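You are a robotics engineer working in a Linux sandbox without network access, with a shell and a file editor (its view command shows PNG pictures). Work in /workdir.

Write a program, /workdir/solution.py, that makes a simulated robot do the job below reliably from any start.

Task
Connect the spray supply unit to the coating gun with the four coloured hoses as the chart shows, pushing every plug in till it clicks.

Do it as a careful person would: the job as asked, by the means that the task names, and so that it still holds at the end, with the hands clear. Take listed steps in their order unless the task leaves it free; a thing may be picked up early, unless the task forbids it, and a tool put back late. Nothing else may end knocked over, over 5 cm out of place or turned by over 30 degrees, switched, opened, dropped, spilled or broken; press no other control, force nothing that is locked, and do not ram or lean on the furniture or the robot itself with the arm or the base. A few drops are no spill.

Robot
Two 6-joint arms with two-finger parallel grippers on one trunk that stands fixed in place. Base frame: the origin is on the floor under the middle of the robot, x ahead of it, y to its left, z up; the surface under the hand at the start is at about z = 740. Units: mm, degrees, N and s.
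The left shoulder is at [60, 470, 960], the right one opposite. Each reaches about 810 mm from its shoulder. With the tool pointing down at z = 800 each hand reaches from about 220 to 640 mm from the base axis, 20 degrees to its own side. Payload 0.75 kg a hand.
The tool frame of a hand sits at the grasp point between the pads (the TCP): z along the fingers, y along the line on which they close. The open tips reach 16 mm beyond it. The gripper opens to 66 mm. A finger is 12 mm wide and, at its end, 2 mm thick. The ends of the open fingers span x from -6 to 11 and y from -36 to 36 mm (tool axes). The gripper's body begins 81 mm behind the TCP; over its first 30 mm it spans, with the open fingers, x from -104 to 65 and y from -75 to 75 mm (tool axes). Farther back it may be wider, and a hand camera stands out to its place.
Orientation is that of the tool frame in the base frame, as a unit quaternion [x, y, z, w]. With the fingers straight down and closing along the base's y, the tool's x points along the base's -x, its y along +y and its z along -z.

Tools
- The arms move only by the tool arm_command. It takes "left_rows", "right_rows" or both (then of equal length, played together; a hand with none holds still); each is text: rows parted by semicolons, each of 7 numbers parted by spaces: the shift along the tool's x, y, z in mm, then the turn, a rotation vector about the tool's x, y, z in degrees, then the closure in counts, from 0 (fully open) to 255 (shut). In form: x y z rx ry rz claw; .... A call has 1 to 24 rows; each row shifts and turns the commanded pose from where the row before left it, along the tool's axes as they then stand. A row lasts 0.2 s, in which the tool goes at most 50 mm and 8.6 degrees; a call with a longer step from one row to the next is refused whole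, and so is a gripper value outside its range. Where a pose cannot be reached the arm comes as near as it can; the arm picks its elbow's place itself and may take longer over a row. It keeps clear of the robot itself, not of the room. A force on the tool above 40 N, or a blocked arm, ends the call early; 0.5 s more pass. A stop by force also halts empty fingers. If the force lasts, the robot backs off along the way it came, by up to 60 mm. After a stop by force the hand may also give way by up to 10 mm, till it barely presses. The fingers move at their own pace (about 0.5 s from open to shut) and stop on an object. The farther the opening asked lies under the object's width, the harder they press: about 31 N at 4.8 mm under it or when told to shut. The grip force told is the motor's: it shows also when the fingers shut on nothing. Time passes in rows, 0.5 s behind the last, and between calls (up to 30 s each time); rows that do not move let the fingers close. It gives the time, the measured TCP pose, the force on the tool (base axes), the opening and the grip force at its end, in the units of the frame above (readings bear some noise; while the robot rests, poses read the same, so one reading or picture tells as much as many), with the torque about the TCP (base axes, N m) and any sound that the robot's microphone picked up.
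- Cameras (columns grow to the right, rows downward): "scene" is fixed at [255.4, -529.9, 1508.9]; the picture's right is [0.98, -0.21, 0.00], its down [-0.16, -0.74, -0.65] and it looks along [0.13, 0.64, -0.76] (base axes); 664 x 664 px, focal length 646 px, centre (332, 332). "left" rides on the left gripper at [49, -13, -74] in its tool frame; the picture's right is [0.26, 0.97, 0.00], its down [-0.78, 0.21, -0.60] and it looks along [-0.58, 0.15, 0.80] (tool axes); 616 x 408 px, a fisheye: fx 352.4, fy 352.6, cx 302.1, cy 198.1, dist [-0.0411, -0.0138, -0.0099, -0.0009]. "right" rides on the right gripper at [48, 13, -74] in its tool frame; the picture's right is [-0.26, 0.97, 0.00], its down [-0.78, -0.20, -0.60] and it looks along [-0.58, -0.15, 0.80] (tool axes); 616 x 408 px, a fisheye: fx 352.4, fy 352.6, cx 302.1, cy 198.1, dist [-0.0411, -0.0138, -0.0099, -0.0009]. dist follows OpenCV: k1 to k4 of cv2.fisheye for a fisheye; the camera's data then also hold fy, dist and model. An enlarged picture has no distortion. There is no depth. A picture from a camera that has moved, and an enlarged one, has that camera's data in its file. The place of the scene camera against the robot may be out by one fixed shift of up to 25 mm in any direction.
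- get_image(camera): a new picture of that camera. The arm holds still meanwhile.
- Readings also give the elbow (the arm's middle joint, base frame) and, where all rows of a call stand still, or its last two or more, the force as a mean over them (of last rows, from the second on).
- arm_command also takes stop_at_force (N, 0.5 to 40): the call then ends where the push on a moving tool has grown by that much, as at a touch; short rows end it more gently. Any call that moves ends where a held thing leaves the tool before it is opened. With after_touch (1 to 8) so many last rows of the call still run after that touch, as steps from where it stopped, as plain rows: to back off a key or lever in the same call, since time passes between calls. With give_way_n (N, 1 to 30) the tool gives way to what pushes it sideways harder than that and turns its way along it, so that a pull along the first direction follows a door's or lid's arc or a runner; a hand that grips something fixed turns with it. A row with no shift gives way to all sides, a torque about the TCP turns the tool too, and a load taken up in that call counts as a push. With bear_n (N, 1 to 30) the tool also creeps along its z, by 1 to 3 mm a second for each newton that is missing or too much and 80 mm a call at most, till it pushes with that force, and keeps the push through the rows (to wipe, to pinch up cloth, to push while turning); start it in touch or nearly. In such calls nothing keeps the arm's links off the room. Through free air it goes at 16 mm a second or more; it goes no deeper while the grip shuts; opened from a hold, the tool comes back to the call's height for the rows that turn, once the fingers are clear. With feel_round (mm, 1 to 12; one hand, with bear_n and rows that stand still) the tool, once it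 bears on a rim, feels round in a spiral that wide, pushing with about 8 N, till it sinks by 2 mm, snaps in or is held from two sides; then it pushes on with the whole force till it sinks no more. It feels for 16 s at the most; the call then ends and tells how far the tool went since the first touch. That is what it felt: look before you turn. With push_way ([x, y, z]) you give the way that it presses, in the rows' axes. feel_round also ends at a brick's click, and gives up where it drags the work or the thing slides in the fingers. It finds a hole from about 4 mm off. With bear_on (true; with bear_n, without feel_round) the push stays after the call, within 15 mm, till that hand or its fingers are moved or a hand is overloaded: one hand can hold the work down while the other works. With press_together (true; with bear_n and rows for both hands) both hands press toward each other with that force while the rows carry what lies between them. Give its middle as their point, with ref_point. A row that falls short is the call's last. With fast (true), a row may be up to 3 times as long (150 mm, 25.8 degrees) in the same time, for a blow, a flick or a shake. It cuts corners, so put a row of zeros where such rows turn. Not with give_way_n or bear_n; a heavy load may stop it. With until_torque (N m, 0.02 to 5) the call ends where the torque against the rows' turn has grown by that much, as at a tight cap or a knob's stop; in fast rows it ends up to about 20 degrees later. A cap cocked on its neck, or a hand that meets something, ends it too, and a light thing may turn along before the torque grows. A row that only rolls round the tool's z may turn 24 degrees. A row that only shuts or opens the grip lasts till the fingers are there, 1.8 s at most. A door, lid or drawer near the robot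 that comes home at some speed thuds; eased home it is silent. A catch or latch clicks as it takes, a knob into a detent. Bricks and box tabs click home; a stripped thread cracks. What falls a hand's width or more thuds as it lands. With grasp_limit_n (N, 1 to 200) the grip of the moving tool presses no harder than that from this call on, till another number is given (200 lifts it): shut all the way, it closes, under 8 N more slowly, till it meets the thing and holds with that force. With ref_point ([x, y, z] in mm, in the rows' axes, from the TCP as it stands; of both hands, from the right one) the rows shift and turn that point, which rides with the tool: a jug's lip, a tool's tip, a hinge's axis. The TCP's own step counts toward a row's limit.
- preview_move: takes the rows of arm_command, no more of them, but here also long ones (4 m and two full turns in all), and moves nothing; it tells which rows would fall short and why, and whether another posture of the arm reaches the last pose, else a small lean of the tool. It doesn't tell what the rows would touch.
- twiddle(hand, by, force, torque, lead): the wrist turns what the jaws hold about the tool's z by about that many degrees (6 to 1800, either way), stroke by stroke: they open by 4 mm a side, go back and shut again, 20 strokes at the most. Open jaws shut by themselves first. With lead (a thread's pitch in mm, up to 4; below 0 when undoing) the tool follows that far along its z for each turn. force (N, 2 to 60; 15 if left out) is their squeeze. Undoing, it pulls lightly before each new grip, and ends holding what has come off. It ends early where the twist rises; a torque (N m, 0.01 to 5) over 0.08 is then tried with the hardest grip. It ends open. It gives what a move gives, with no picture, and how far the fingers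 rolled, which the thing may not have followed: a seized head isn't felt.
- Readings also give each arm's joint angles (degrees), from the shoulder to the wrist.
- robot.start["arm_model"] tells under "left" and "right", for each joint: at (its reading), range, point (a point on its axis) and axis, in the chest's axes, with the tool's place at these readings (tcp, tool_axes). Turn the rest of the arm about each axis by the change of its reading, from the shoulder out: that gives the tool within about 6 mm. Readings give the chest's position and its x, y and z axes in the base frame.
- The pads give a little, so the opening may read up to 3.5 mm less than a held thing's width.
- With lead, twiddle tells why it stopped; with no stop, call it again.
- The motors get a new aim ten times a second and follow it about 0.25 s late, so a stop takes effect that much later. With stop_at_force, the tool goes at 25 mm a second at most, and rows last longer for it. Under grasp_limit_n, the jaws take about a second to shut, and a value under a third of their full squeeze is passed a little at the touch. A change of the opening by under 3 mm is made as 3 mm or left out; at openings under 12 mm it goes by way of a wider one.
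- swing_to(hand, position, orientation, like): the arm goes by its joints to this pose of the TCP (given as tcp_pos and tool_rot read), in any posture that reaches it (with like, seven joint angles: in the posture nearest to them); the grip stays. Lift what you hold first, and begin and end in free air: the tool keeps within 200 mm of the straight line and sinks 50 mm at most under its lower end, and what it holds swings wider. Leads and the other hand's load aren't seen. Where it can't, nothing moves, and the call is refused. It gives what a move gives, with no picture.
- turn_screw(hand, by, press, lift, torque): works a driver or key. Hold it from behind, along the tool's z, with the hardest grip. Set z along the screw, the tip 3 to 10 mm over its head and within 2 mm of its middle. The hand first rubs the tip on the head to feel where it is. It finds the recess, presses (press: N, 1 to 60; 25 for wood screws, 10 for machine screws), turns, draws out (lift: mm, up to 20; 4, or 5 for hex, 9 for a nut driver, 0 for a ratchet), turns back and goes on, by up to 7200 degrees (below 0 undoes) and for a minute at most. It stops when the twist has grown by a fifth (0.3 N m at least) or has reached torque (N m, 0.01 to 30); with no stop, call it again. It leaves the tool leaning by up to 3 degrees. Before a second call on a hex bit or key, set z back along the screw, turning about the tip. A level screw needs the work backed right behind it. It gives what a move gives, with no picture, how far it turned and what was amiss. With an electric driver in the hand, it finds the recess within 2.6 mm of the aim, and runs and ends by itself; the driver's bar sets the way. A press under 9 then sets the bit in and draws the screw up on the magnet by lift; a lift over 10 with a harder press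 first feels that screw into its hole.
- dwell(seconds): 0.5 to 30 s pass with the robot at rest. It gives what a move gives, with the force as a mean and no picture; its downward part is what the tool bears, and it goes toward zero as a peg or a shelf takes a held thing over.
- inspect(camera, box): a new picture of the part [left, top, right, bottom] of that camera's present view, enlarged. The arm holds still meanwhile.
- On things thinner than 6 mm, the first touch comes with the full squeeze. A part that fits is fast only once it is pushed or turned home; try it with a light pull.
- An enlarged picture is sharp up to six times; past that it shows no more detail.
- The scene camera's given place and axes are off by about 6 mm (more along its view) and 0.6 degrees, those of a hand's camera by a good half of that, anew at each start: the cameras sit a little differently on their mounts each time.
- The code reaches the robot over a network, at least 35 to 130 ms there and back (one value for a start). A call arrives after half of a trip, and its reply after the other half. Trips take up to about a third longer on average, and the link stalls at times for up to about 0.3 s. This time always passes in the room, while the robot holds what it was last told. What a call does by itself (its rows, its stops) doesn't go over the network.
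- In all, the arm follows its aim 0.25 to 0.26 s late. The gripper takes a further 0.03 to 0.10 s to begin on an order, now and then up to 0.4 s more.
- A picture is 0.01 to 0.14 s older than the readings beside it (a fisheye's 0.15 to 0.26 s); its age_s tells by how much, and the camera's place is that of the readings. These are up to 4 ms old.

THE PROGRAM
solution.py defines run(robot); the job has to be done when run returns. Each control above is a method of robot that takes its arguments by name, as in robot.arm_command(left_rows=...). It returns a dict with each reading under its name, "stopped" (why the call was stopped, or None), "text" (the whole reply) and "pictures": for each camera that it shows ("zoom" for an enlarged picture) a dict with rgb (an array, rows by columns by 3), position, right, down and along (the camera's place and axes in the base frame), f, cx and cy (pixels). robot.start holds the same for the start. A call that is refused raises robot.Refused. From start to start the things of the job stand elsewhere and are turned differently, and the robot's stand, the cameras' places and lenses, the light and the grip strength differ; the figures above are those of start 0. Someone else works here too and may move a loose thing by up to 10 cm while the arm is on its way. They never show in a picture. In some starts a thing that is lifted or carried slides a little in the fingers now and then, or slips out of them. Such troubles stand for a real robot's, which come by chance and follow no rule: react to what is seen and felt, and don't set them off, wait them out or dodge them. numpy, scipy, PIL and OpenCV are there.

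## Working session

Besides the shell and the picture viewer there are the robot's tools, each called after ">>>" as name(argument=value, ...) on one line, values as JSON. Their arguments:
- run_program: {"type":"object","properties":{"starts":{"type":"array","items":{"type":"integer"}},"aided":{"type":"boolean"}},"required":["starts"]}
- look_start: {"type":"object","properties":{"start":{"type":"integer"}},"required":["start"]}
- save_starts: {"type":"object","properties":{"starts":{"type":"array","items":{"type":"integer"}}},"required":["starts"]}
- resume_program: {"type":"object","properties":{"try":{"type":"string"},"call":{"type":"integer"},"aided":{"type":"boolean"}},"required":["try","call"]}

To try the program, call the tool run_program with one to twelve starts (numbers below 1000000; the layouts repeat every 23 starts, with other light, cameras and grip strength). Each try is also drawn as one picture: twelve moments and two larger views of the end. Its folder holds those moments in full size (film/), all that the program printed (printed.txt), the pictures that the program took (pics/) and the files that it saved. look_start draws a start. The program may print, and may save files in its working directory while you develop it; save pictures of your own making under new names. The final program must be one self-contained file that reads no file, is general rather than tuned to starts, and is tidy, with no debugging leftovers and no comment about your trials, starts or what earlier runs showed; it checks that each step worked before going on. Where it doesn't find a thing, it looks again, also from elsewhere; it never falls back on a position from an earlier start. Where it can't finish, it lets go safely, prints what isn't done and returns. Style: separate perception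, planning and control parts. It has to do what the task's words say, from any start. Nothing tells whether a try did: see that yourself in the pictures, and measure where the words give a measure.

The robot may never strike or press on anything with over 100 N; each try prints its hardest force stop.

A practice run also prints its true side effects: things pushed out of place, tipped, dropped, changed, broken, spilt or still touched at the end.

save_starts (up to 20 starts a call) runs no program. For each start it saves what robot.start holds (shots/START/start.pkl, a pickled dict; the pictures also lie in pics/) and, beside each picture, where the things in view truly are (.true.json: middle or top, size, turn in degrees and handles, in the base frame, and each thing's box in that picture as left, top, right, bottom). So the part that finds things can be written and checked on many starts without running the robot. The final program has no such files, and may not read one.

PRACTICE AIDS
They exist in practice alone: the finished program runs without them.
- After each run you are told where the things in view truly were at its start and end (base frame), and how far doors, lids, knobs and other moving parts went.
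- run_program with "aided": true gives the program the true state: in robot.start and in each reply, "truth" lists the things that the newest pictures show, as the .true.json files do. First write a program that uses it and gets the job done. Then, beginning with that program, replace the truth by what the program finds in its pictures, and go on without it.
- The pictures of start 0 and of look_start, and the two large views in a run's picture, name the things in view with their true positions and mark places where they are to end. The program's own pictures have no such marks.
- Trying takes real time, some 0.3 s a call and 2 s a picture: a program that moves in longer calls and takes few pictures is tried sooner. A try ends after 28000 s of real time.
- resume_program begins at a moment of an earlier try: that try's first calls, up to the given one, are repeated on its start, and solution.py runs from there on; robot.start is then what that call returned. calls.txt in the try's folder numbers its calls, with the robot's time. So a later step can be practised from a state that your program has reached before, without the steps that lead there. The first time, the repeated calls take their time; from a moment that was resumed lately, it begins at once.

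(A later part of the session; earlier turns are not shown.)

>>> run_program(starts=[1046,1047,1048,1049,1050,1051,1052,1053,1054,1055,1056,1057])

```text
start 1046: the program ran to its end; ended at 438 s after 291 calls; force stops 9, the hardest at 40 N; side effects: none; picture: runs/043_start1046/film.png
truly, at the start (base frame, mm): blue spray hose middle [531.0, 51.0, 744.0]; blue hose plug middle [547.0, 308.0, 747.0], turned -3.0 degrees; blue hose plug middle [524.0, -206.0, 747.0], turned -178.0 degrees; yellow spray hose middle [343.0, 69.0, 744.0]; yellow hose plug middle [332.0, 326.0, 747.0], turned 3.0 degrees; yellow hose plug middle [354.0, -187.0, 747.0], turned -177.0 degrees; red spray hose middle [482.0, 194.0, 744.0]; red hose plug middle [526.0, 445.0, 747.0], turned -14.0 degrees; red hose plug middle [470.0, -62.0, 747.0], turned -179.0 degrees; white spray hose middle [432.0, 147.0, 744.0]; white hose plug middle [465.0, 402.0, 747.0], turned -7.0 degrees; white hose plug middle [400.0, -107.0, 747.0], turned 173.0 degrees
truly, at the end (base frame, mm): blue spray hose middle [443.0, 138.0, 763.0]; blue hose plug middle [544.0, 314.0, 790.0], turned -90.0 degrees; blue hose plug middle [543.0, -24.0, 790.0], turned -88.0 degrees; yellow spray hose middle [426.0, 149.0, 767.0]; yellow hose plug middle [543.0, 68.0, 790.0], turned -87.0 degrees; red spray hose middle [433.0, 96.0, 766.0]; red hose plug middle [544.0, -68.0, 790.0], turned -92.0 degrees; white spray hose middle [415.0, 110.0, 765.0]; white hose plug middle [543.0, 23.0, 789.0], turned -91.0 degrees; basket top plate middle [452.0, -450.0, 752.0], turned -90.0 degrees; basket frame middle [542.0, -620.0, 788.0], turned -90.0 degrees; brass basket nut middle [562.0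, -480.0, 746.0], turned 90.0 degrees; brass basket nut middle [562.0, -425.0, 746.0], turned 90.0 degrees; glass basket tube middle [472.0, -773.0, 787.0], turned -90.0 degrees; brass basket nut middle [562.0, -370.0, 746.0], turned 90.0 degrees; basket hanger rod middle [637.0, -450.0, 790.0], turned 90.0 degrees
real 914 s from 00:06:50, sim 438 s, 291 calls {'arm_command': array([159. , 505.3]), 'get_image': array([ 42. , 126.7]), 'inspect': array([ 54. , 137.1]), 'preview_move': array([18. , 17.3]), 'swing_to': array([18. , 20.3])}

start 1047: the program ran to its end; ended at 463 s after 311 calls; force stops 9, the hardest at 40 N; side effects: none; picture: runs/043_start1047/film.png
truly, at the start (base frame, mm): blue spray hose middle [457.0, 195.0, 744.0]; blue hose plug middle [490.0, 449.0, 747.0], turned -5.0 degrees; blue hose plug middle [434.0, -61.0, 747.0], turned -178.0 degrees; yellow spray hose middle [345.0, 89.0, 744.0]; yellow hose plug middle [352.0, 346.0, 747.0], turned -1.0 degrees; yellow hose plug middle [339.0, -167.0, 747.0], turned 179.0 degrees; red spray hose middle [519.0, 125.0, 748.0]; red hose plug middle [428.0, 362.0, 748.0], turned 32.0 degrees; red hose plug middle [542.0, -126.0, 747.0], turned 173.0 degrees; white spray hose middle [407.0, 80.0, 744.0]; white hose plug middle [404.0, 337.0, 747.0], turned 1.0 degrees; white hose plug middle [409.0, -176.0, 747.0], turned -179.0 degrees
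truly, at the end (base frame, mm): blue spray hose middle [439.0, 148.0, 764.0]; blue hose plug middle [544.0, 314.0, 790.0], turned -89.0 degrees; blue hose plug middle [543.0, -22.0, 789.0], turned -93.0 degrees; yellow spray hose middle [427.0, 144.0, 766.0]; yellow hose plug middle [543.0, 268.0, 790.0], turned -89.0 degrees; yellow hose plug middle [544.0, 69.0, 790.0], turned -90.0 degrees; red spray hose middle [439.0, 90.0, 764.0]; red hose plug middle [543.0, 222.0, 790.0], turned -86.0 degrees; red hose plug middle [544.0, -69.0, 790.0], turned -90.0 degrees; white spray hose middle [415.0, 108.0, 765.0]; white hose plug middle [544.0, 176.0, 790.0], turned -90.0 degrees; white hose plug middle [542.0, 22.0, 789.0], turned -84.0 degrees; basket top plate middle [452.0, -450.0, 752.0], turned -90.0 degrees; basket frame middle [542.0, -620.0, 788.0], turned -90.0 degrees; brass basket nut middle [562.0, -480.0, 746.0], turned 90.0 degrees; brass basket nut middle [562.0, -425.0, 746.0], turned 90.0 degrees
blue hose to socket 3 of the gun unit: the plug cannot be seen from close by
real 950 s from 00:08:18, sim 463 s, 311 calls {'arm_command': array([170. , 532.6]), 'get_image': array([ 45., 132.]), 'inspect': array([ 60. , 144.9]), 'preview_move': array([18. , 17.6]), 'swing_to': array([18. , 20.4])}

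start 1048: the program ran to its end; ended at 455 s after 300 calls; force stops 7, the hardest at 40 N; side effects: none; picture: runs/043_start1048/film.png
truly, at the start (base frame, mm): blue spray hose middle [421.0, 42.0, 744.0]; blue hose plug middle [460.0, 296.0, 747.0], turned -7.0 degrees; blue hose plug middle [404.0, -214.0, 747.0], turned -179.0 degrees; yellow spray hose middle [285.0, 130.0, 744.0]; yellow hose plug middle [289.0, 387.0, 747.0], turned -1.0 degrees; yellow hose plug middle [282.0, -126.0, 747.0], turned 179.0 degrees; red spray hose middle [430.0, 75.0, 746.0]; red hose plug middle [393.0, 329.0, 748.0], turned 6.0 degrees; red hose plug middle [484.0, -176.0, 748.0], turned -170.0 degrees; white spray hose middle [394.0, 202.0, 744.0]; white hose plug middle [455.0, 452.0, 747.0], turned -14.0 degrees; white hose plug middle [334.0, -47.0, 747.0], turned 166.0 degrees
truly, at the end (base frame, mm): blue spray hose middle [391.0, 143.0, 764.0]; blue hose plug middle [494.0, 314.0, 790.0], turned -90.0 degrees; blue hose plug middle [493.0, -22.0, 790.0], turned -91.0 degrees; yellow spray hose middle [374.0, 143.0, 769.0]; yellow hose plug middle [494.0, 268.0, 790.0], turned -90.0 degrees; yellow hose plug middle [494.0, 69.0, 790.0], turned -89.0 degrees; red spray hose middle [386.0, 94.0, 766.0]; red hose plug middle [494.0, 222.0, 789.0], turned -88.0 degrees; red hose plug middle [494.0, -69.0, 790.0], turned -91.0 degrees; white spray hose middle [365.0, 109.0, 766.0]; white hose plug middle [494.0, 176.0, 790.0], turned -90.0 degrees; white hose plug middle [493.0, 23.0, 789.0], turned -90.0 degrees; basket top plate middle [402.0, -450.0, 752.0], turned -90.0 degrees; basket frame middle [492.0, -620.0, 788.0], turned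 -90.0 degrees; brass basket nut middle [512.0, -480.0, 746.0], turned 90.0 degrees; brass basket nut middle [512.0, -425.0, 746.0], turned 90.0 degrees
real 934 s from 00:07:27, sim 455 s, 300 calls {'arm_command': array([169. , 521.2]), 'get_image': array([ 42. , 126.1]), 'inspect': array([ 54. , 139.4]), 'preview_move': array([17. , 17.2]), 'swing_to': array([18. , 21.2])}

start 1049: the program ran to its end; ended at 473 s after 307 calls; force stops 8, the hardest at 40 N; side effects: none; picture: runs/043_start1049/film.png
truly, at the start (base frame, mm): blue spray hose middle [388.0, 94.0, 747.0]; blue hose plug middle [403.0, 349.0, 748.0], turned -1.0 degrees; blue hose plug middle [374.0, -160.0, 747.0], turned -178.0 degrees; yellow spray hose middle [278.0, 41.0, 744.0]; yellow hose plug middle [255.0, 297.0, 747.0], turned 5.0 degrees; yellow hose plug middle [302.0, -214.0, 747.0], turned -175.0 degrees; red spray hose middle [390.0, 172.0, 745.0]; red hose plug middle [398.0, 428.0, 747.0], turned -3.0 degrees; red hose plug middle [366.0, -82.0, 748.0], turned 167.0 degrees; white spray hose middle [294.0, 126.0, 744.0]; white hose plug middle [279.0, 382.0, 747.0], turned 3.0 degrees; white hose plug middle [309.0, -131.0, 747.0], turned -177.0 degrees
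truly, at the end (base frame, mm): blue spray hose middle [345.0, 190.0, 767.0]; blue hose plug middle [444.0, 364.0, 790.0], turned -89.0 degrees; blue hose plug middle [444.0, 27.0, 790.0], turned -89.0 degrees; yellow spray hose middle [322.0, 196.0, 769.0]; yellow hose plug middle [444.0, 318.0, 790.0], turned -90.0 degrees; yellow hose plug middle [444.0, 119.0, 790.0], turned -89.0 degrees; red spray hose middle [340.0, 154.0, 767.0]; red hose plug middle [443.0, -18.0, 789.0], turned -94.0 degrees; white spray hose middle [316.0, 161.0, 766.0]; white hose plug middle [444.0, 73.0, 790.0], turned -88.0 degrees; basket top plate middle [352.0, -400.0, 752.0], turned -90.0 degrees; basket frame middle [442.0, -570.0, 788.0], turned -90.0 degrees; glass basket tube middle [372.0, -723.0, 787.0], turned -90.0 degrees; brass basket nut middle [462.0, -430.0, 746.0], turned 90.0 degrees; brass basket nut middle [462.0, -375.0, 746.0], turned 90.0 degrees; glass basket tube middle [432.0, -723.0, 787.0], turned -90.0 degrees
real 1036 s from 00:06:50, sim 473 s, 307 calls {'arm_command': array([179. , 620.6]), 'get_image': array([ 43. , 126.6]), 'inspect': array([ 54. , 138.4]), 'preview_move': array([14. , 15.3]), 'swing_to': array([17. , 25.4])}

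start 1050: the program ran to its end; ended at 496 s after 314 calls; force stops 5, the hardest at 40 N; side effects: none; picture: runs/043_start1050/film.png
truly, at the start (base frame, mm): blue spray hose middle [475.0, -82.0, 744.0]; blue hose plug middle [454.0, 172.0, 747.0], turned -3.0 degrees; blue hose plug middle [512.0, -335.0, 747.0], turned -173.0 degrees; yellow spray hose middle [320.0, -52.0, 744.0]; yellow hose plug middle [291.0, 203.0, 747.0], turned 6.0 degrees; yellow hose plug middle [348.0, -308.0, 747.0], turned -174.0 degrees; red spray hose middle [486.0, 82.0, 745.0]; red hose plug middle [513.0, 337.0, 747.0], turned -5.0 degrees; red hose plug middle [424.0, -163.0, 748.0], turned 156.0 degrees; white spray hose middle [376.0, -32.0, 744.0]; white hose plug middle [347.0, 223.0, 747.0], turned 6.0 degrees; white hose plug middle [405.0, -287.0, 747.0], turned -174.0 degrees
truly, at the end (base frame, mm): blue spray hose middle [390.0, 44.0, 764.0]; blue hose plug middle [494.0, 213.0, 790.0], turned -89.0 degrees; blue hose plug middle [494.0, -123.0, 790.0], turned -91.0 degrees; yellow spray hose middle [377.0, 56.0, 767.0]; yellow hose plug middle [494.0, 168.0, 790.0], turned -91.0 degrees; yellow hose plug middle [493.0, -31.0, 789.0], turned -87.0 degrees; red spray hose middle [388.0, 2.0, 765.0]; red hose plug middle [494.0, 122.0, 790.0], turned -90.0 degrees; red hose plug middle [493.0, -168.0, 790.0], turned -94.0 degrees; white spray hose middle [365.0, 8.0, 766.0]; white hose plug middle [494.0, 76.0, 789.0], turned -91.0 degrees; white hose plug middle [493.0, -77.0, 790.0], turned -89.0 degrees; basket top plate middle [402.0, -550.0, 752.0], turned -90.0 degrees; brass basket nut middle [512.0, -525.0, 746.0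], turned 90.0 degrees; brass basket nut middle [512.0, -470.0, 746.0], turned 90.0 degrees; brass basket nut middle [512.0, -580.0, 746.0], turned 90.0 degrees
real 981 s from 00:08:10, sim 496 s, 314 calls {'arm_command': array([180. , 567.7]), 'get_image': array([ 45. , 129.3]), 'inspect': array([ 54. , 135.9]), 'preview_move': array([17. , 17.2]), 'swing_to': array([18. , 20.8])}

start 1051: the program ran to its end; ended at 542 s after 347 calls; force stops 7, the hardest at 40 N; side effects: none; picture: runs/043_start1051/film.png
truly, at the start (base frame, mm): blue spray hose middle [405.0, 76.0, 745.0]; blue hose plug middle [394.0, 332.0, 747.0], turned 2.0 degrees; blue hose plug middle [410.0, -180.0, 747.0], turned 179.0 degrees; yellow spray hose middle [246.0, 188.0, 744.0]; yellow hose plug middle [254.0, 444.0, 747.0], turned -2.0 degrees; yellow hose plug middle [237.0, -69.0, 747.0], turned 178.0 degrees; red spray hose middle [419.0, 208.0, 744.0]; red hose plug middle [451.0, 462.0, 747.0], turned -8.0 degrees; red hose plug middle [367.0, -41.0, 747.0], turned 164.0 degrees; white spray hose middle [332.0, 225.0, 744.0]; white hose plug middle [366.0, 479.0, 747.0], turned -8.0 degrees; white hose plug middle [298.0, -30.0, 747.0], turned 172.0 degrees
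truly, at the end (base frame, mm): blue spray hose middle [339.0, 194.0, 766.0]; blue hose plug middle [443.0, 363.0, 790.0], turned -86.0 degrees; blue hose plug middle [444.0, 27.0, 790.0], turned -91.0 degrees; yellow spray hose middle [319.0, 198.0, 767.0]; yellow hose plug middle [444.0, 317.0, 790.0], turned -89.0 degrees; yellow hose plug middle [443.0, 118.0, 789.0], turned -87.0 degrees; red spray hose middle [341.0, 153.0, 766.0]; red hose plug middle [444.0, 272.0, 790.0], turned -90.0 degrees; red hose plug middle [444.0, -18.0, 790.0], turned -93.0 degrees; white spray hose middle [314.0, 150.0, 768.0]; white hose plug middle [444.0, 73.0, 790.0], turned -89.0 degrees; basket top plate middle [352.0, -400.0, 752.0], turned -90.0 degrees; basket frame middle [442.0, -570.0, 788.0], turned -90.0 degrees; glass basket tube middle [372.0, -723.0, 787.0], turned -90.0 degrees; brass basket nut middle [462.0, -430.0, 746.0], turned 90.0 degrees; brass basket nut middle [462.0, -375.0, 746.0], turned 90.0 degrees
real 1055 s from 00:08:14, sim 542 s, 347 calls {'arm_command': array([199. , 615.4]), 'get_image': array([ 49. , 143.1]), 'inspect': array([ 58. , 141.1]), 'preview_move': array([19. , 19.4]), 'swing_to': array([22. , 24.7])}

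start 1052: the program ran to its end; ended at 467 s after 290 calls; force stops 10, the hardest at 40 N; side effects: none; picture: runs/043_start1052/film.png
truly, at the start (base frame, mm): blue spray hose middle [437.0, -92.0, 744.0]; blue hose plug middle [474.0, 162.0, 747.0], turned 0.0 degrees; blue hose plug middle [388.0, -345.0, 747.0], turned 174.0 degrees; yellow spray hose middle [307.0, -36.0, 745.0]; yellow hose plug middle [355.0, 205.0, 748.0], turned -29.0 degrees; yellow hose plug middle [342.0, -287.0, 747.0], turned -165.0 degrees; red spray hose middle [412.0, -72.0, 745.0]; red hose plug middle [404.0, 183.0, 747.0], turned -3.0 degrees; red hose plug middle [435.0, -328.0, 747.0], turned -175.0 degrees; white spray hose middle [322.0, 77.0, 744.0]; white hose plug middle [284.0, 329.0, 747.0], turned 2.0 degrees; white hose plug middle [392.0, -169.0, 747.0], turned -161.0 degrees; hose chart middle [743.0, 68.0, 885.0], turned -91.0 degrees
truly, at the end (base frame, mm): blue spray hose middle [390.0, 43.0, 764.0]; blue hose plug middle [494.0, 213.0, 790.0], turned -88.0 degrees; blue hose plug middle [494.0, -123.0, 790.0], turned -91.0 degrees; yellow spray hose middle [377.0, 53.0, 766.0]; yellow hose plug middle [494.0, 168.0, 790.0], turned -90.0 degrees; yellow hose plug middle [494.0, -32.0, 790.0], turned -88.0 degrees; red spray hose middle [387.0, -1.0, 765.0]; red hose plug middle [494.0, 122.0, 790.0], turned -90.0 degrees; red hose plug middle [493.0, -168.0, 790.0], turned -92.0 degrees; white spray hose middle [366.0, 10.0, 765.0]; white hose plug middle [494.0, 76.0, 790.0], turned -91.0 degrees; white hose plug middle [494.0, -77.0, 790.0], turned -90.0 degrees; basket top plate middle [402.0, -550.0, 752.0], turned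 -90.0 degrees; brass basket nut middle [512.0, -525.0, 746.0], turned 90.0 degrees; brass basket nut middle [512.0, -470.0, 746.0], turned 90.0 degrees; brass basket nut middle [512.0, -580.0, 746.0], turned 90.0 degrees
real 926 s from 00:07:30, sim 467 s, 290 calls {'arm_command': array([169. , 523.3]), 'get_image': array([ 38. , 115.2]), 'inspect': array([ 52. , 141.1]), 'preview_move': array([15. , 19.5]), 'swing_to': array([16. , 22.4])}

start 1053: the program ran to its end; ended at 502 s after 327 calls; force stops 7, the hardest at 40 N; side effects: none; picture: runs/043_start1053/film.png
truly, at the start (base frame, mm): blue spray hose middle [413.0, -40.0, 744.0]; blue hose plug middle [366.0, 212.0, 747.0], turned 15.0 degrees; blue hose plug middle [430.0, -295.0, 747.0], turned -179.0 degrees; yellow spray hose middle [291.0, 71.0, 744.0]; yellow hose plug middle [298.0, 328.0, 747.0], turned -2.0 degrees; yellow hose plug middle [284.0, -186.0, 747.0], turned 178.0 degrees; red spray hose middle [446.0, 77.0, 744.0]; red hose plug middle [430.0, 334.0, 747.0], turned 3.0 degrees; red hose plug middle [461.0, -179.0, 747.0], turned -177.0 degrees; white spray hose middle [341.0, 109.0, 744.0]; white hose plug middle [336.0, 365.0, 747.0], turned 1.0 degrees; white hose plug middle [346.0, -148.0, 747.0], turned -179.0 degrees
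truly, at the end (base frame, mm): blue spray hose middle [391.0, 98.0, 764.0]; blue hose plug middle [494.0, 264.0, 790.0], turned -88.0 degrees; blue hose plug middle [494.0, -73.0, 790.0], turned -90.0 degrees; yellow spray hose middle [369.0, 97.0, 766.0]; yellow hose plug middle [494.0, 218.0, 790.0], turned -90.0 degrees; yellow hose plug middle [493.0, 19.0, 789.0], turned -89.0 degrees; red spray hose middle [388.0, 48.0, 765.0]; red hose plug middle [494.0, 172.0, 790.0], turned -90.0 degrees; red hose plug middle [494.0, -119.0, 790.0], turned -91.0 degrees; white spray hose middle [364.0, 49.0, 768.0]; white hose plug middle [494.0, 126.0, 790.0], turned -91.0 degrees; white hose plug middle [494.0, -27.0, 790.0], turned -89.0 degrees; basket top plate middle [402.0, -500.0, 752.0], turned -90.0 degrees; brass basket nut middle [512.0, -475.0, 746.0], turned 90.0 degrees; brass basket nut middle [512.0, -530.0, 746.0], turned 90.0 degrees; brass basket nut middle [512.0, -420.0, 746.0], turned 90.0 degrees
real 994 s from 00:07:32, sim 502 s, 327 calls {'arm_command': array([183. , 534.2]), 'get_image': array([ 47. , 138.6]), 'inspect': array([ 62., 157.]), 'preview_move': array([17. , 16.9]), 'swing_to': array([18., 23.])}

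start 1054: the program ran to its end; ended at 808 s after 495 calls; force stops 6, the hardest at 40 N; side effects: none; picture: runs/043_start1054/film.png
truly, at the start (base frame, mm): blue spray hose middle [382.0, 134.0, 748.0]; blue hose plug middle [336.0, 383.0, 748.0], turned 23.0 degrees; blue hose plug middle [371.0, -120.0, 748.0], turned 177.0 degrees; yellow spray hose middle [246.0, 128.0, 744.0]; yellow hose plug middle [236.0, 385.0, 747.0], turned 2.0 degrees; yellow hose plug middle [256.0, -128.0, 747.0], turned -178.0 degrees; red spray hose middle [417.0, -20.0, 745.0]; red hose plug middle [435.0, 229.0, 748.0], turned -19.0 degrees; red hose plug middle [452.0, -272.0, 748.0], turned -170.0 degrees; white spray hose middle [344.0, 105.0, 744.0]; white hose plug middle [398.0, 356.0, 747.0], turned -12.0 degrees; white hose plug middle [297.0, -147.0, 747.0], turned 169.0 degrees; hose chart middle [711.0, -34.0, 885.0], turned -92.0 degrees
truly, at the end (base frame, mm): blue spray hose middle [366.0, 77.0, 791.0]; blue hose plug middle [496.0, 224.0, 871.0], turned -52.0 degrees; blue hose plug middle [444.0, -72.0, 790.0], turned -92.0 degrees; yellow spray hose middle [337.0, 86.0, 776.0]; yellow hose plug middle [443.0, 218.0, 789.0], turned -92.0 degrees; yellow hose plug middle [444.0, 18.0, 790.0], turned -88.0 degrees; red spray hose middle [332.0, 15.0, 768.0]; red hose plug middle [443.0, 171.0, 790.0], turned -91.0 degrees; red hose plug middle [444.0, -119.0, 790.0], turned -88.0 degrees; white spray hose middle [316.0, 62.0, 768.0]; white hose plug middle [444.0, 126.0, 790.0], turned -90.0 degrees; white hose plug middle [444.0, -27.0, 790.0], turned -91.0 degrees; basket top plate middle [352.0, -500.0, 752.0], turned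 -90.0 degrees; brass basket nut middle [462.0, -420.0, 746.0], turned 90.0 degrees; brass basket nut middle [462.0, -475.0, 746.0], turned 90.0 degrees; brass basket nut middle [462.0, -530.0, 746.0], turned 90.0 degrees
blue hose to socket 1 of the supply unit: the plug was not found
blue hose to socket 1 of the supply unit: the plug was not found
blue hose to socket 1 of the supply unit: the plug was not found
blue hose to socket 1 of the supply unit: the plug was not found
blue hose to socket 1 of the supply unit: the plug was not found
blue hose to socket 1 of the supply unit: the plug was not found
CUT
real 1425 s from 00:08:18, sim 808 s, 495 calls {'arm_command': array([281. , 851.1]), 'get_image': array([142. , 310.6]), 'inspect': array([ 41., 101.]), 'preview_move': array([15. , 14.3]), 'swing_to': array([16. , 23.4])}

start 1055: the program ran to its end; ended at 420 s after 272 calls; force stops 8, the hardest at 40 N; side effects: none; picture: runs/043_start1055/film.png
truly, at the start (base frame, mm): blue spray hose middle [415.0, 48.0, 744.0]; blue hose plug middle [407.0, 304.0, 747.0], turned 2.0 degrees; blue hose plug middle [423.0, -209.0, 747.0], turned -178.0 degrees; yellow spray hose middle [273.0, -38.0, 744.0]; yellow hose plug middle [262.0, 219.0, 747.0], turned 3.0 degrees; yellow hose plug middle [289.0, -295.0, 747.0], turned -172.0 degrees; red spray hose middle [382.0, -14.0, 744.0]; red hose plug middle [391.0, 243.0, 747.0], turned -2.0 degrees; red hose plug middle [373.0, -270.0, 747.0], turned 178.0 degrees; white spray hose middle [329.0, 67.0, 744.0]; white hose plug middle [355.0, 322.0, 747.0], turned -7.0 degrees; white hose plug middle [325.0, -190.0, 747.0], turned -174.0 degrees; hose chart middle [704.0, 51.0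, 885.0], turned -88.0 degrees
truly, at the end (base frame, mm): blue spray hose middle [342.0, 50.0, 765.0]; blue hose plug middle [444.0, 214.0, 790.0], turned -89.0 degrees; blue hose plug middle [444.0, -122.0, 790.0], turned -92.0 degrees; yellow spray hose middle [320.0, 46.0, 766.0]; yellow hose plug middle [444.0, 168.0, 790.0], turned -89.0 degrees; yellow hose plug middle [443.0, -32.0, 789.0], turned -87.0 degrees; red spray hose middle [335.0, -3.0, 765.0]; red hose plug middle [444.0, 122.0, 790.0], turned -89.0 degrees; red hose plug middle [443.0, -168.0, 790.0], turned -94.0 degrees; white spray hose middle [314.0, -3.0, 768.0]; white hose plug middle [444.0, 76.0, 789.0], turned -91.0 degrees; white hose plug middle [444.0, -77.0, 790.0], turned -90.0 degrees; basket top plate middle [352.0, -550.0, 752.0], turned -90.0 degrees; brass basket nut middle [462.0, -525.0, 746.0], turned 90.0 degrees; brass basket nut middle [462.0, -470.0, 746.0], turned 90.0 degrees; brass basket nut middle [462.0, -580.0, 746.0], turned 90.0 degrees
real 845 s from 00:07:29, sim 420 s, 272 calls {'arm_command': array([152. , 460.7]), 'get_image': array([ 36. , 109.7]), 'inspect': array([ 52. , 137.5]), 'preview_move': array([16. , 17.4]), 'swing_to': array([16. , 17.2])}

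start 1056: the program ran to its end; ended at 546 s after 378 calls; force stops 10, the hardest at 40 N; side effects: none; picture: runs/043_start1056/film.png
truly, at the start (base frame, mm): blue spray hose middle [464.0, 115.0, 746.0]; blue hose plug middle [502.0, 367.0, 747.0], turned 2.0 degrees; blue hose plug middle [373.0, -122.0, 748.0], turned 153.0 degrees; yellow spray hose middle [323.0, -33.0, 744.0]; yellow hose plug middle [297.0, 223.0, 747.0], turned 6.0 degrees; yellow hose plug middle [349.0, -288.0, 747.0], turned -174.0 degrees; red spray hose middle [458.0, 11.0, 744.0]; red hose plug middle [451.0, 266.0, 747.0], turned 6.0 degrees; red hose plug middle [430.0, -242.0, 747.0], turned 172.0 degrees; white spray hose middle [418.0, 77.0, 744.0]; white hose plug middle [407.0, 333.0, 747.0], turned -1.0 degrees; white hose plug middle [455.0, -177.0, 748.0], turned -167.0 degrees
truly, at the end (base frame, mm): blue spray hose middle [391.0, 100.0, 764.0]; blue hose plug middle [494.0, 264.0, 790.0], turned -90.0 degrees; blue hose plug middle [494.0, -73.0, 790.0], turned -90.0 degrees; yellow spray hose middle [374.0, 95.0, 766.0]; yellow hose plug middle [493.0, 218.0, 790.0], turned -89.0 degrees; yellow hose plug middle [493.0, 18.0, 790.0], turned -86.0 degrees; red spray hose middle [383.0, 42.0, 766.0]; red hose plug middle [494.0, 172.0, 790.0], turned -90.0 degrees; red hose plug middle [494.0, -119.0, 790.0], turned -90.0 degrees; white spray hose middle [365.0, 38.0, 768.0]; white hose plug middle [494.0, 126.0, 790.0], turned -91.0 degrees; white hose plug middle [494.0, -27.0, 790.0], turned -89.0 degrees; basket top plate middle [402.0, -500.0, 752.0], turned -90.0 degrees; brass basket nut middle [512.0, -475.0, 746.0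], turned 90.0 degrees; brass basket nut middle [512.0, -530.0, 746.0], turned 90.0 degrees; brass basket nut middle [512.0, -420.0, 746.0], turned 90.0 degrees
white hose to socket 2 of the gun unit: the plug lies badly in the fingers
yellow hose to socket 1 of the gun unit: the plug is no longer home
real 1158 s from 00:06:50, sim 546 s, 378 calls {'arm_command': array([205. , 647.6]), 'get_image': array([ 50. , 139.8]), 'inspect': array([ 81. , 192.6]), 'preview_move': array([21. , 21.2]), 'swing_to': array([21., 25.])}

start 1057: the program ran to its end; ended at 505 s after 338 calls; force stops 6, the hardest at 40 N; side effects: none; picture: runs/043_start1057/film.png
truly, at the start (base frame, mm): blue spray hose middle [433.0, 28.0, 744.0]; blue hose plug middle [442.0, 277.0, 747.0], turned -14.0 degrees; blue hose plug middle [500.0, -216.0, 747.0], turned -157.0 degrees; yellow spray hose middle [291.0, 142.0, 744.0]; yellow hose plug middle [298.0, 398.0, 747.0], turned -2.0 degrees; yellow hose plug middle [283.0, -115.0, 747.0], turned 178.0 degrees; red spray hose middle [452.0, 15.0, 747.0]; red hose plug middle [477.0, 271.0, 748.0], turned -6.0 degrees; red hose plug middle [421.0, -240.0, 748.0], turned 176.0 degrees; white spray hose middle [362.0, 204.0, 744.0]; white hose plug middle [394.0, 457.0, 747.0], turned -10.0 degrees; white hose plug middle [343.0, -52.0, 747.0], turned 174.0 degrees
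truly, at the end (base frame, mm): blue spray hose middle [388.0, 149.0, 778.0]; blue hose plug middle [494.0, 314.0, 790.0], turned -89.0 degrees; blue hose plug middle [493.0, -23.0, 790.0], turned -91.0 degrees; yellow spray hose middle [376.0, 143.0, 768.0]; yellow hose plug middle [494.0, 268.0, 790.0], turned -89.0 degrees; yellow hose plug middle [494.0, 69.0, 790.0], turned -89.0 degrees; red spray hose middle [379.0, 86.0, 768.0]; red hose plug middle [494.0, 222.0, 790.0], turned -44.0 degrees; red hose plug middle [494.0, -69.0, 790.0], turned -89.0 degrees; white spray hose middle [366.0, 111.0, 767.0]; white hose plug middle [494.0, 176.0, 790.0], turned -90.0 degrees; white hose plug middle [494.0, 23.0, 790.0], turned -90.0 degrees; basket top plate middle [402.0, -450.0, 752.0], turned -90.0 degrees; basket frame middle [492.0, -620.0, 788.0], turned -90.0 degrees; brass basket nut middle [512.0, -480.0, 746.0], turned 90.0 degrees; brass basket nut middle [512.0, -425.0, 746.0], turned 90.0 degrees
real 1050 s from 00:06:50, sim 505 s, 338 calls {'arm_command': array([192. , 601.9]), 'get_image': array([ 49. , 140.5]), 'inspect': array([ 58. , 141.9]), 'preview_move': array([19. , 18.9]), 'swing_to': array([20. , 23.8])}
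```

```bash
cd /workdir && grep -n "CONNECT\|PRINT\|plan \|snap\|pop\|thud\|spot\|crossings\|SLIDE" runs/043_start1054/log.txt | cut -c1-200 | head -70; ls runs/043_start1054/film
```

```text
80: 77.5 #40   crossings []
86: 81.2 #42   crossings []
89: 85.2 #44   crossings [('red', 'blue', np.float64(99.58136467962225))]
95: 94.8 #47   crossings [('red', 'blue', np.float64(89.58136467962225)), ('blue', 'red', np.float64(151.58136467962225))]
98: 98.3 #49   crossings [('blue', 'red', np.float64(150.58136467962225)), ('blue', 'white', np.float64(275.58136467962225))]
101:101.0 #51   crossings [('blue', 'white', np.float64(275.58136467962225))]
102:101.0 #51 CONNECT yellow hose to socket 1 of the gun unit 1 PRESHIFT
103:101.0 #51   plan right Grasp(skew=0, pitch=0, roll=0, along=0, opening=26) cost 0.5 False 0
108:108.4 #56   plan right Grasp(skew=0, pitch=0, roll=0, along=0, opening=26) cost 0.3 False 247
110:113.8 #58   spot (array([ 347.8, -161.5,  748.5]), np.float64(-87.57718860191676))
121:133.0 #70 CONNECT yellow hose to socket 2 of the supply unit 1 
125:139.1 #74   plan left Grasp(skew=0, pitch=22, roll=10, along=-3, opening=28) cost 3.0 True 0
129:144.6 #78   plan left Grasp(skew=0, pitch=22, roll=10, along=-3, opening=28) cost 2.9 True 0
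130:144.6 #78   spot (array([330.5, 268.8, 748.5]), np.float64(89.99999999999999))
149:173.7 #96     ['heard: snap'] stopped in row 4 (left hand): the force on the tool passed its limit at 40 N (the readings are from after the stop); the commanded pose is now the measured one
150:173.7 #96   l push 17 off [0.5 0.1 1. ] [-0.3  0.3  0.7] dq [-3.  2. -7. 13.  3. -8.] F [ 0.1  0.5 -1.4] ['snap'] stopped in row 4 (left hand): the force on the tool passed its limit at 40 N (the 
154:177.3 #99 CONNECT yellow hose to socket 1 of the gun unit 2 
158:184.0 #103   plan right Grasp(skew=0, pitch=22, roll=0, along=-3, opening=28) cost 0.9 True 0
162:189.3 #107   plan right Grasp(skew=0, pitch=22, roll=0, along=-3, opening=28) cost 0.9 True 116
163:189.3 #107   spot (array([ 377.8, -173.9,  748.5]), np.float64(-76.44576020463523))
180:212.1 #122     ['heard: snap'] stopped in row 3 (right hand): the force on the tool passed its limit at 40 N (the readings are from after the stop); the commanded pose is now the measured one
181:212.1 #122   r push 17 off [-0.4 -0.1  0.9] [-0.3 -0.1  0.1] dq [-1.  2. -5. -2.  5. -2.] F [ -6.7 -12.3  -3.8] ['snap'] stopped in row 3 (right hand): the force on the tool passed its limit at 40
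196:234.0 #133 CONNECT white hose to socket 2 of the gun unit 1 
197:234.0 #134   plan right Grasp(skew=0, pitch=22, roll=0, along=-3, opening=28) cost 0.2 True 0
201:239.3 #138   plan right Grasp(skew=0, pitch=22, roll=0, along=-3, opening=28) cost 0.2 True 13
202:239.3 #138   spot (array([ 347.8, -140. ,  748.5]), np.float64(-89.99999999999999))
221:268.8 #155     ['heard: snap'] stopped in row 3 (right hand): the force on the tool passed its limit at 40 N (the readings are from after the stop); the commanded pose is now the measured one
222:268.8 #155   r push 17 off [-1.2 -0.3  1.7] [ 0.3  0.3 -0.7] dq [-1. -0. -2.  4.  3.  3.] F [ 4.6  0.5 -0.9] ['snap'] stopped in row 3 (right hand): the force on the tool passed its limit at 40 N 
226:272.7 #158 CONNECT blue hose to socket 3 of the gun unit 1 
227:272.7 #159   plan right Grasp(skew=10, pitch=22, roll=0, along=-3, opening=28) cost 1.4 True 0
231:278.4 #163   plan right Grasp(skew=0, pitch=22, roll=0, along=-3, opening=28) cost 0.7 True 44
232:278.4 #163   spot (array([ 332.8, -151. ,  748.5]), np.float64(-89.99999999999999))
253:303.5 #180     ['heard: snap'] None
254:303.5 #180   r push 20 off [-0.8  0.4  0.5] [-0.  -1.5 -0.5] dq [-2.  4. -9.  8.  8. -5.] F [ 9.7 14.3 -5.8] ['snap'] 
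257:307.2 #183 CONNECT red hose to socket 4 of the gun unit 1 
258:307.2 #184   plan right Grasp(skew=0, pitch=22, roll=0, along=-3, opening=28) cost 0.0 True 0
262:314.2 #189   plan right Grasp(skew=0, pitch=22, roll=0, along=-3, opening=28) cost 0.0 True 0
263:314.2 #189   spot (array([ 377.8, -188.9,  748.5]), np.float64(-66.97432177662965))
279:337.5 #204     ['heard: snap'] None
280:337.5 #204   r push 17 off [-0.8 -0.1 -0.2] [ 0.1 -0.1 -0.2] dq [-1.  2. -1. -2. -2.  3.] F [ 5.7  6.3 -0.9] ['snap'] 
283:341.2 #207 CONNECT white hose to socket 4 of the supply unit 1 
287:347.5 #211   plan left Grasp(skew=0, pitch=22, roll=0, along=-3, opening=28) cost 0.0 True 0
291:352.3 #215   plan left Grasp(skew=0, pitch=22, roll=0, along=-3, opening=28) cost 0.0 True 128
292:352.3 #215   spot (array([315.5, 354.2, 748.5]), np.float64(60.578802623551006))
309:374.0 #230     ['heard: snap'] stopped in row 3 (left hand): the force on the tool passed its limit at 40 N (the readings are from after the stop); the commanded pose is now the measured one
310:374.0 #230   l push 17 off [-0.5  0.2 -0.5] [0.2 0.2 0.9] dq [-1.  5. -7.  1.  7.  5.] F [ 10.  -10.2   1.1] ['snap'] stopped in row 3 (left hand): the force on the tool passed its limit at 40 N (
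317:380.1 #235 CONNECT red hose to socket 3 of the supply unit 1 
318:380.1 #236   plan left Grasp(skew=0, pitch=22, roll=0, along=-3, opening=28) cost 0.0 True 0
322:386.6 #240   plan left Grasp(skew=0, pitch=22, roll=0, along=-7, opening=28) cost 0.6 True 168
323:386.6 #240   spot (array([330.5, 278.8, 748.5]), np.float64(89.27605509001496))
339:409.8 #255     ['heard: snap'] None
340:409.8 #255   l push 17 off [0.2 0.7 0.7] [ 0.4 -0.3  0. ] dq [-1.  2. -3. -6.  3.  3.] F [10.5 -9.  -2.2] ['snap'] 
361:465.0 #291 CONNECT blue hose to socket 1 of the supply unit 1 
381:521.2 #325 PRINT blue hose to socket 1 of the supply unit: the plug was not found
382:521.2 #325 CONNECT blue hose to socket 1 of the supply unit 2 
402:578.4 #359 PRINT blue hose to socket 1 of the supply unit: the plug was not found
403:578.4 #359 CONNECT blue hose to socket 1 of the supply unit 3 
423:636.6 #393 PRINT blue hose to socket 1 of the supply unit: the plug was not found
424:636.6 #393 CONNECT blue hose to socket 1 of the supply unit 4 
444:693.9 #427 PRINT blue hose to socket 1 of the supply unit: the plug was not found
445:693.9 #427 CONNECT blue hose to socket 1 of the supply unit 5 
465:750.5 #461 PRINT blue hose to socket 1 of the supply unit: the plug was not found
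466:750.5 #461 CONNECT blue hose to socket 1 of the supply unit 6 
486:807.8 #495 PRINT blue hose to socket 1 of the supply unit: the plug was not found
487:807.8 #495 CONNECT blue hose to socket 1 of the supply unit 7 
00_0s.png
01_26s.png
02_74s.png
03_104s.png
04_150s.png
05_189s.png
06_263s.png
07_330s.png
08_457s.png
09_573s.png
10_750s.png
11_808s.png
```

View /workdir/runs/043_start1054/film.png

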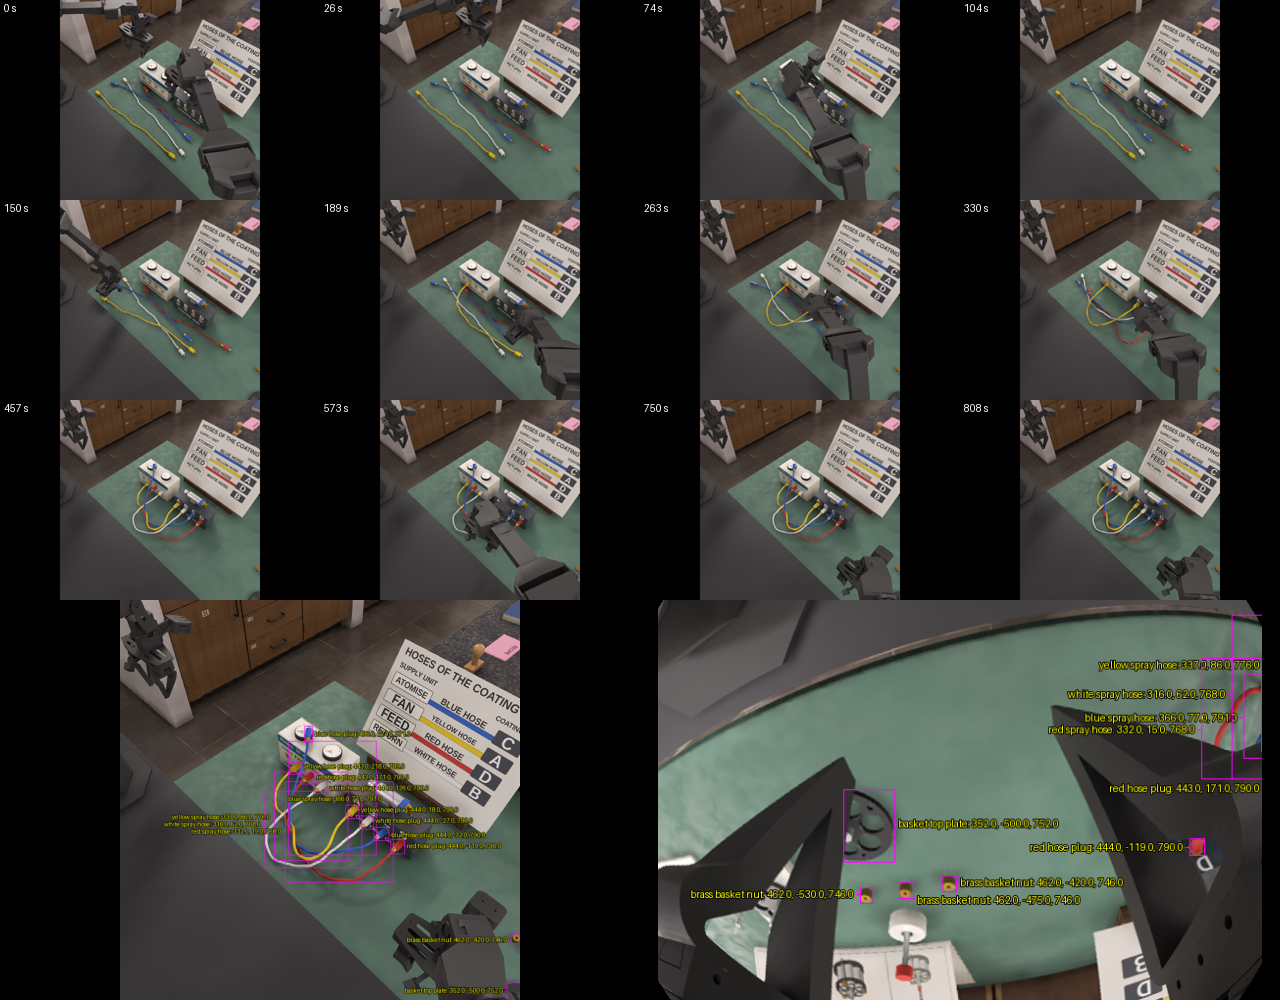

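```bash
cd /workdir && sed -n 283,345p runs/043_start1054/log.txt | cut -c1-190; ls runs/043_start1054/v2[0-6]*.jpg | tr '\n' ' '
```

```text
341.2 #207 CONNECT white hose to socket 4 of the supply unit 1 
345.2 #208   r move [ 270. -500.  990.] [ 0. -0.  0.] err [ 0.5 -1.1  6.3] [-0.3 -1.5 -0.2] F [-1.2  1.  -7.2] open 25.8
347.5 #209   l move [274.6 334.3 970.1] [  0. -18.   0.] err [-1.1  1.3 -2.7] [-0.2  0.7  0.3] F [-10.8   6.9  -4.3] open 65.7
347.5 #210   found v210 white [407.3 393.8 748.5] head 62 match 0.93 
347.5 #211   plan left Grasp(skew=0, pitch=22, roll=0, along=-3, opening=28) cost 0.0 True 0
352.3 #212   l move [398.9 341.5 845.5] [ 60. -10.   0.] err [ 1.4 -0.9 -1.4] [0.1 0.3 0.2] F [-12.6   4.2   1.6] open 65.7
352.3 #213   found v213 white [406.7 396.5 748.5] head 62 match 0.94 
352.3 #214   fit_plug v214 white [405.3 394.2 752.2] head 60.6 tilt -0.2 moved [-1.4 -2.3  3.7] inhand [-64.   21.9  82.5] pitch -9.8 sup 0.85 match 0.91 
352.3 #215   plan left Grasp(skew=0, pitch=22, roll=0, along=-3, opening=28) cost 0.0 True 128
352.3 #215   spot (array([315.5, 354.2, 748.5]), np.float64(60.578802623551006))
357.4 #216   l move [397.4 380.2 794.8] [60.6 22.   0. ] err [ 2.8 -2.4  1.3] [-0.3 -0.3  0.2] F [ 2.5 -3.1  6.8] open 27.7
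357.4 #217   fit_plug v217 white [403.9 393.9 750.7] head 60.8 tilt -0.3 moved [-1.4 -0.3 -1.5] inhand [ 2.4  3.9 48.5] pitch 22.2 sup 0.88 match 0.91 
359.4 #218   l move [399.3 385.8 776.6] [60.8 22.   0. ] err [0.5 0.3 0.4] [-0.4 -0.3 -0. ] F [ 4.1 -2.7  6. ] open 27.7
360.6 #219   l move [402.6 391.7 759.9] [60.8 22.   0. ] err [-0.8 -0.3  1.1] [ 0.1 -0.2  0.3] F [-9.9  2.9  5.9] open 27.7
362.0 #220   l grip 0 15.1
363.2 #221   l move [393.  373.2 811.3] [61.2 21.9 -0.3] err [-2.8 -1.7 -6.6] [ 0.7  1.7 -0.6] F [ -1.9   2.9 -10.7] open 15.1
364.1 #222   anchor moved [ 3.2 -1.3  6. ]
364.1 #223   fit_plug v223 white [394.6 374.  799.7] head 60.1 tilt 0.4 moved [ 0.5  1.1 -2. ] inhand [ 0.7  0.1 11.8] pitch 21.6 sup 0.82 match 0.64 
367.9 #224   l move [400.6 128.2 801.3] [ 0.2 23.6 -0. ] err [3.4 1.3 7. ] [-0.  -0.7 -0.1] F [-10.3  10.5   5.2] open 13.9
367.9 #225   fit_plug v225 white [409.  130.  796.3] head 1.4 tilt 4.6 moved [ 0.6  0.1 -1.4] inhand [ 0.7  0.3 13.4] pitch 19.8 sup 0.74 match 0.59 
367.9 #225   fit_ring v225 [458.1 133.5 792.7] guess [460.5 134.  791.5] sup 0.80
369.5 #226   l move [415.  133.2 805. ] [-1.2 21.8  0.6] err [1.3 0.5 0.6] [-0.1 -0.1 -0.1] F [-11.7  13.7   2.7] open 13.9
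369.5 #227   fit_plug v227 white [420.7 134.2 793.6] head -0.1 tilt 2.3 moved [ 0.  0. -0.] inhand [ 0.7  0.3 13.4] pitch 19.7 sup 0.79 match 0.68 
369.5 #227   PUSH socket [458.5 134.  792.7] sup 0.79 vs bench [-2.   1.   2.2] roll 0 grip [-3.9 -0.3 12.9] [-1.1 19.7  0.4]
371.4 #228   l move [428.4 133.6 805.9] [-1.1 21.7  0.5] err [ 0.6 -0.  -0.4] [-0.  -0.1 -0.1] F [-12.3  13.9   2.6] open 13.9
372.8 #229   l move [436.9 133.6 805.9] [-1.1 21.7  0.5] err [-2.6  0.1 -0.7] [ 0.  -0.   0.1] F [-13.9  13.4   2.1] open 13.9
374.0 #230     ['heard: snap'] stopped in row 3 (left hand): the force on the tool passed its limit at 40 N (the readings are from after the stop); the commanded pose is now the measured one
374.0 #230   l push 17 off [-0.5  0.2 -0.5] [0.2 0.2 0.9] dq [-1.  5. -7.  1.  7.  5.] F [ 10.  -10.2   1.1] ['snap'] stopped in row 3 (left hand): the force on the tool passed its limit at 
375.4 #231   l grip 26 25.9
376.8 #232   l move [415.6 132.3 869.6] [-0.3 21.4  0.8] err [ 0.  -1.9  6.7] [-0.6 -0.5  0.1] F [ 11.4 -11.8  -6.3] open 25.9
377.6 #233   anchor moved [-1.7  1.3 -2.3]
380.1 #234   l move [274.6 219.3 970.1] [  0. -18.   0.] err [ 1.4  0.8 -3.3] [ 0.3 -0.1 -0.1] F [ 11.  -11.5   0.1] open 65.9
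380.1 #235   found v235 red [270.6 241.4 748.5] head 91 match 0.95 
380.1 #235   found v235 blue [272.3 329.4 748.5] head 100 match 0.93 
380.1 #235 CONNECT red hose to socket 3 of the supply unit 1 
380.1 #236   plan left Grasp(skew=0, pitch=22, roll=0, along=-3, opening=28) cost 0.0 True 0
386.6 #237   l move [289.5 192.  845.5] [ 90. -10.   0.] err [0.8 0.9 2.1] [-0.1 -0.1 -0.2] F [ 4.2 -2.1  6.3] open 65.9
386.6 #238   found v238 red [267.7 238.6 748.5] head 93 match 0.94 
386.6 #239   fit_plug v239 red [269.4 238.8 752. ] head 89.3 tilt 0.3 moved [1.7 0.2 3.5] inhand [-62.   19.3  85.3] pitch -10.5 sup 0.56 match 0.90 
386.6 #240   plan left Grasp(skew=0, pitch=22, roll=0, along=-7, opening=28) cost 0.6 True 168
386.6 #240   spot (array([330.5, 278.8, 748.5]), np.float64(89.27605509001496))
391.7 #241   l move [269.1 218.8 794.5] [89.3 22.   0. ] err [ 0.2 -0.5  0.9] [-0.2 -0.   0.1] F [ 1.2 -3.1  5.9] open 27.9
391.7 #242   fit_plug v242 red [268.2 237.3 750.9] head 89.5 tilt -0.4 moved [-1.1 -1.6 -1.1] inhand [-1.  -0.1 48.5] pitch 22.1 sup 0.66 match 0.86 
393.4 #243   l move [268.1 224.  776.8] [89.5 22.   0. ] err [ 0.2 -1.9  0.1] [-0.  -0.3  0.1] F [ 2.3 -4.   5.1] open 27.9
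394.6 #244   l move [268.2 230.7 760.1] [89.5 22.   0. ] err [ 0.1 -0.2 -0.6] [-0.  -0.1  0.2] F [ 2.2 -4.1  6. ] open 27.9
396.1 #245   l grip 0 15.5
397.3 #246   l move [267.9 210.3 810. ] [89.7 22.  -0.2] err [-0.   1.3 -2.2] [ 0.4  0.6 -0. ] F [ -0.6   4.  -10.2] open 15.5
398.1 #248   fit_plug v248 red [266.7 217.7 799.2] head 89.8 tilt 0.1 moved [-0.2  0.1 -0.4] inhand [-2.5  0.2 11.4] pitch 22.3 sup 0.64 match 0.09 
402.9 #249   l move [397.7 174.2 799.5] [-0.1 24.3  0. ] err [-2.  -2.   0.4] [0.1 0.3 0.1] F [-10.    8.8   5. ] open 15.5
402.9 #250   fit_plug v250 red [402.6 172.2 790.9] head 0.5 tilt 1.7 moved [-0.1  0.  -0.1] inhand [-2.5  0.2 11.5] pitch 22.4 sup 0.84 match 0.82 
402.9 #250   fit_ring v250 [456.7 178.8 792.3] guess [460.5 179.  790.5] sup 0.80
404.7 #251   l move [410.9 178.7 801.4] [-0.5 24.4  0.2] err [ 0.3 -0.5  0.6] [-0.4  0.1  0.3] F [-12.    8.1   3.9] open 15.5
404.7 #252   fit_plug v252 red [418.4 178.2 792.7] head 0.4 tilt 2.0 moved [ 0.1  0.  -0.1] inhand [-2.5  0.2 11.6] pitch 22.4 sup 0.64 match 0.68 
404.7 #252   PUSH socket [456.9 179.5 792.2] sup 0.42 vs bench [-3.5  0.6  1.7] roll -0 grip [-6.8 -0.2  9.8] [-0.5 22.4  0.2]
406.6 #253   l move [424.1 179.3 802.1] [-0.5 24.4  0.2] err [-0.1 -0.3 -1.2] [-0.2 -0.2  0.5] F [-11.7  10.5   2.9] open 15.5
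408.0 #254   l move [432.6 179.3 802.1] [-0.5 24.4  0.2] err [-2.3  0.4 -1.6] [0.3 0.2 0.1] F [-17.4  12.8   4.2] open 15.5
409.8 #255     ['heard: snap'] None
409.8 #255   l push 17 off [0.2 0.7 0.7] [ 0.4 -0.3  0. ] dq [-1.  2. -3. -6.  3.  3.] F [10.5 -9.  -2.2] ['snap'] 
412.0 #256   l grip 26 26.6
413.9 #257   l move [408.  180.6 863.7] [-0.6 24.4  0.5] err [-1.3  0.3 -0.6] [-0.1  0.  -0.3] F [ 11.1 -10.7  -6.5] open 26.6
417.4 #259   l move [274.6 334.3 970.1] [  0. -18.   0.] err [2.9 1.6 2.8] [ 0.1 -1.  -0.1] F [11.6 -7.   0. ] open 65.7
419.4 #261   l move [274.6 219.3 970.1] [  0. -18.   0.] err [-0.8  2.  -0.7] [0.3 0.2 0. ] F [-10.8  10.   -4.5] open 65.7
421.4 #263   l move [274.6 104.3 970.1] [  0. -18.   0.] err [ 2.1  0.9 -2.8] [ 0.3  0.1 -0.1] F [-11.   16.8  -5.2] open 65.7
runs/043_start1054/v201.jpg runs/043_start1054/v210.jpg runs/043_start1054/v213.jpg runs/043_start1054/v214.jpg runs/043_start1054/v217.jpg runs/043_start1054/v223.jpg runs/043_start1054/v225.jpg runs/043_start1054/v227.jpg runs/043_start1054/v235.jpg runs/043_start1054/v238.jpg runs/043_start1054/v239.jpg runs/043_start1054/v242.jpg runs/043_start1054/v248.jpg runs/043_start1054/v250.jpg runs/043_start1054/v252.jpg runs/043_start1054/v260.jpg runs/043_start1054/v262.jpg runs/043_start1054/v264.jpg runs/043_start1054/v266.jpg runs/043_start1054/v269.jpg 
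```

```bash
cd /workdir && cat dev/mont.py; cd runs/043_start1054 && python ../../dev/mont.py ../../tmp/m.png 4 400 0 $(ls v20[89].jpg v21*.jpg v22*.jpg v23*.jpg v24*.jpg v25*.jpg 2>/dev/null | head -20)
```

```text
import sys,cv2,numpy as np
def mont(fs,out,cols=2,w=None,flip=False):
    ims=[]
    for f in fs:
        im=cv2.imread(f) if isinstance(f,str) else f
        if flip: im=np.ascontiguousarray(im[::-1,::-1])
        if w: im=cv2.resize(im,(w,int(im.shape[0]*w/im.shape[1])),interpolation=cv2.INTER_AREA if w<im.shape[1] else cv2.INTER_CUBIC)
        if isinstance(f,str): cv2.putText(im,f.split('/')[-1][:-4],(5,15),0,.5,(0,255,255),1)
        ims.append(im)
    W=max(i.shape[1] for i in ims); rows=[]
    for k in range(0,len(ims),cols):
        g=ims[k:k+cols]; H=max(i.shape[0] for i in g); r=np.zeros((H,W*cols,3),np.uint8)
        for j,i in enumerate(g): r[:i.shape[0],j*W:j*W+i.shape[1]]=i
        rows.append(r)
    cv2.imwrite(out,np.vstack(rows))
if __name__=='__main__':
    a=sys.argv[1:]
    mont(a[4:],a[0],int(a[1]),int(a[2]) or None,a[3]=='1')
```

```bash
cd /workdir/runs/043_start1054 && python ../../dev/mont.py ../../tmp/m.png 3 520 0 v235.jpg v238.jpg v242.jpg v248.jpg v250.jpg v252.jpg v260.jpg v262.jpg v264.jpg
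```

```text
(no output)
```

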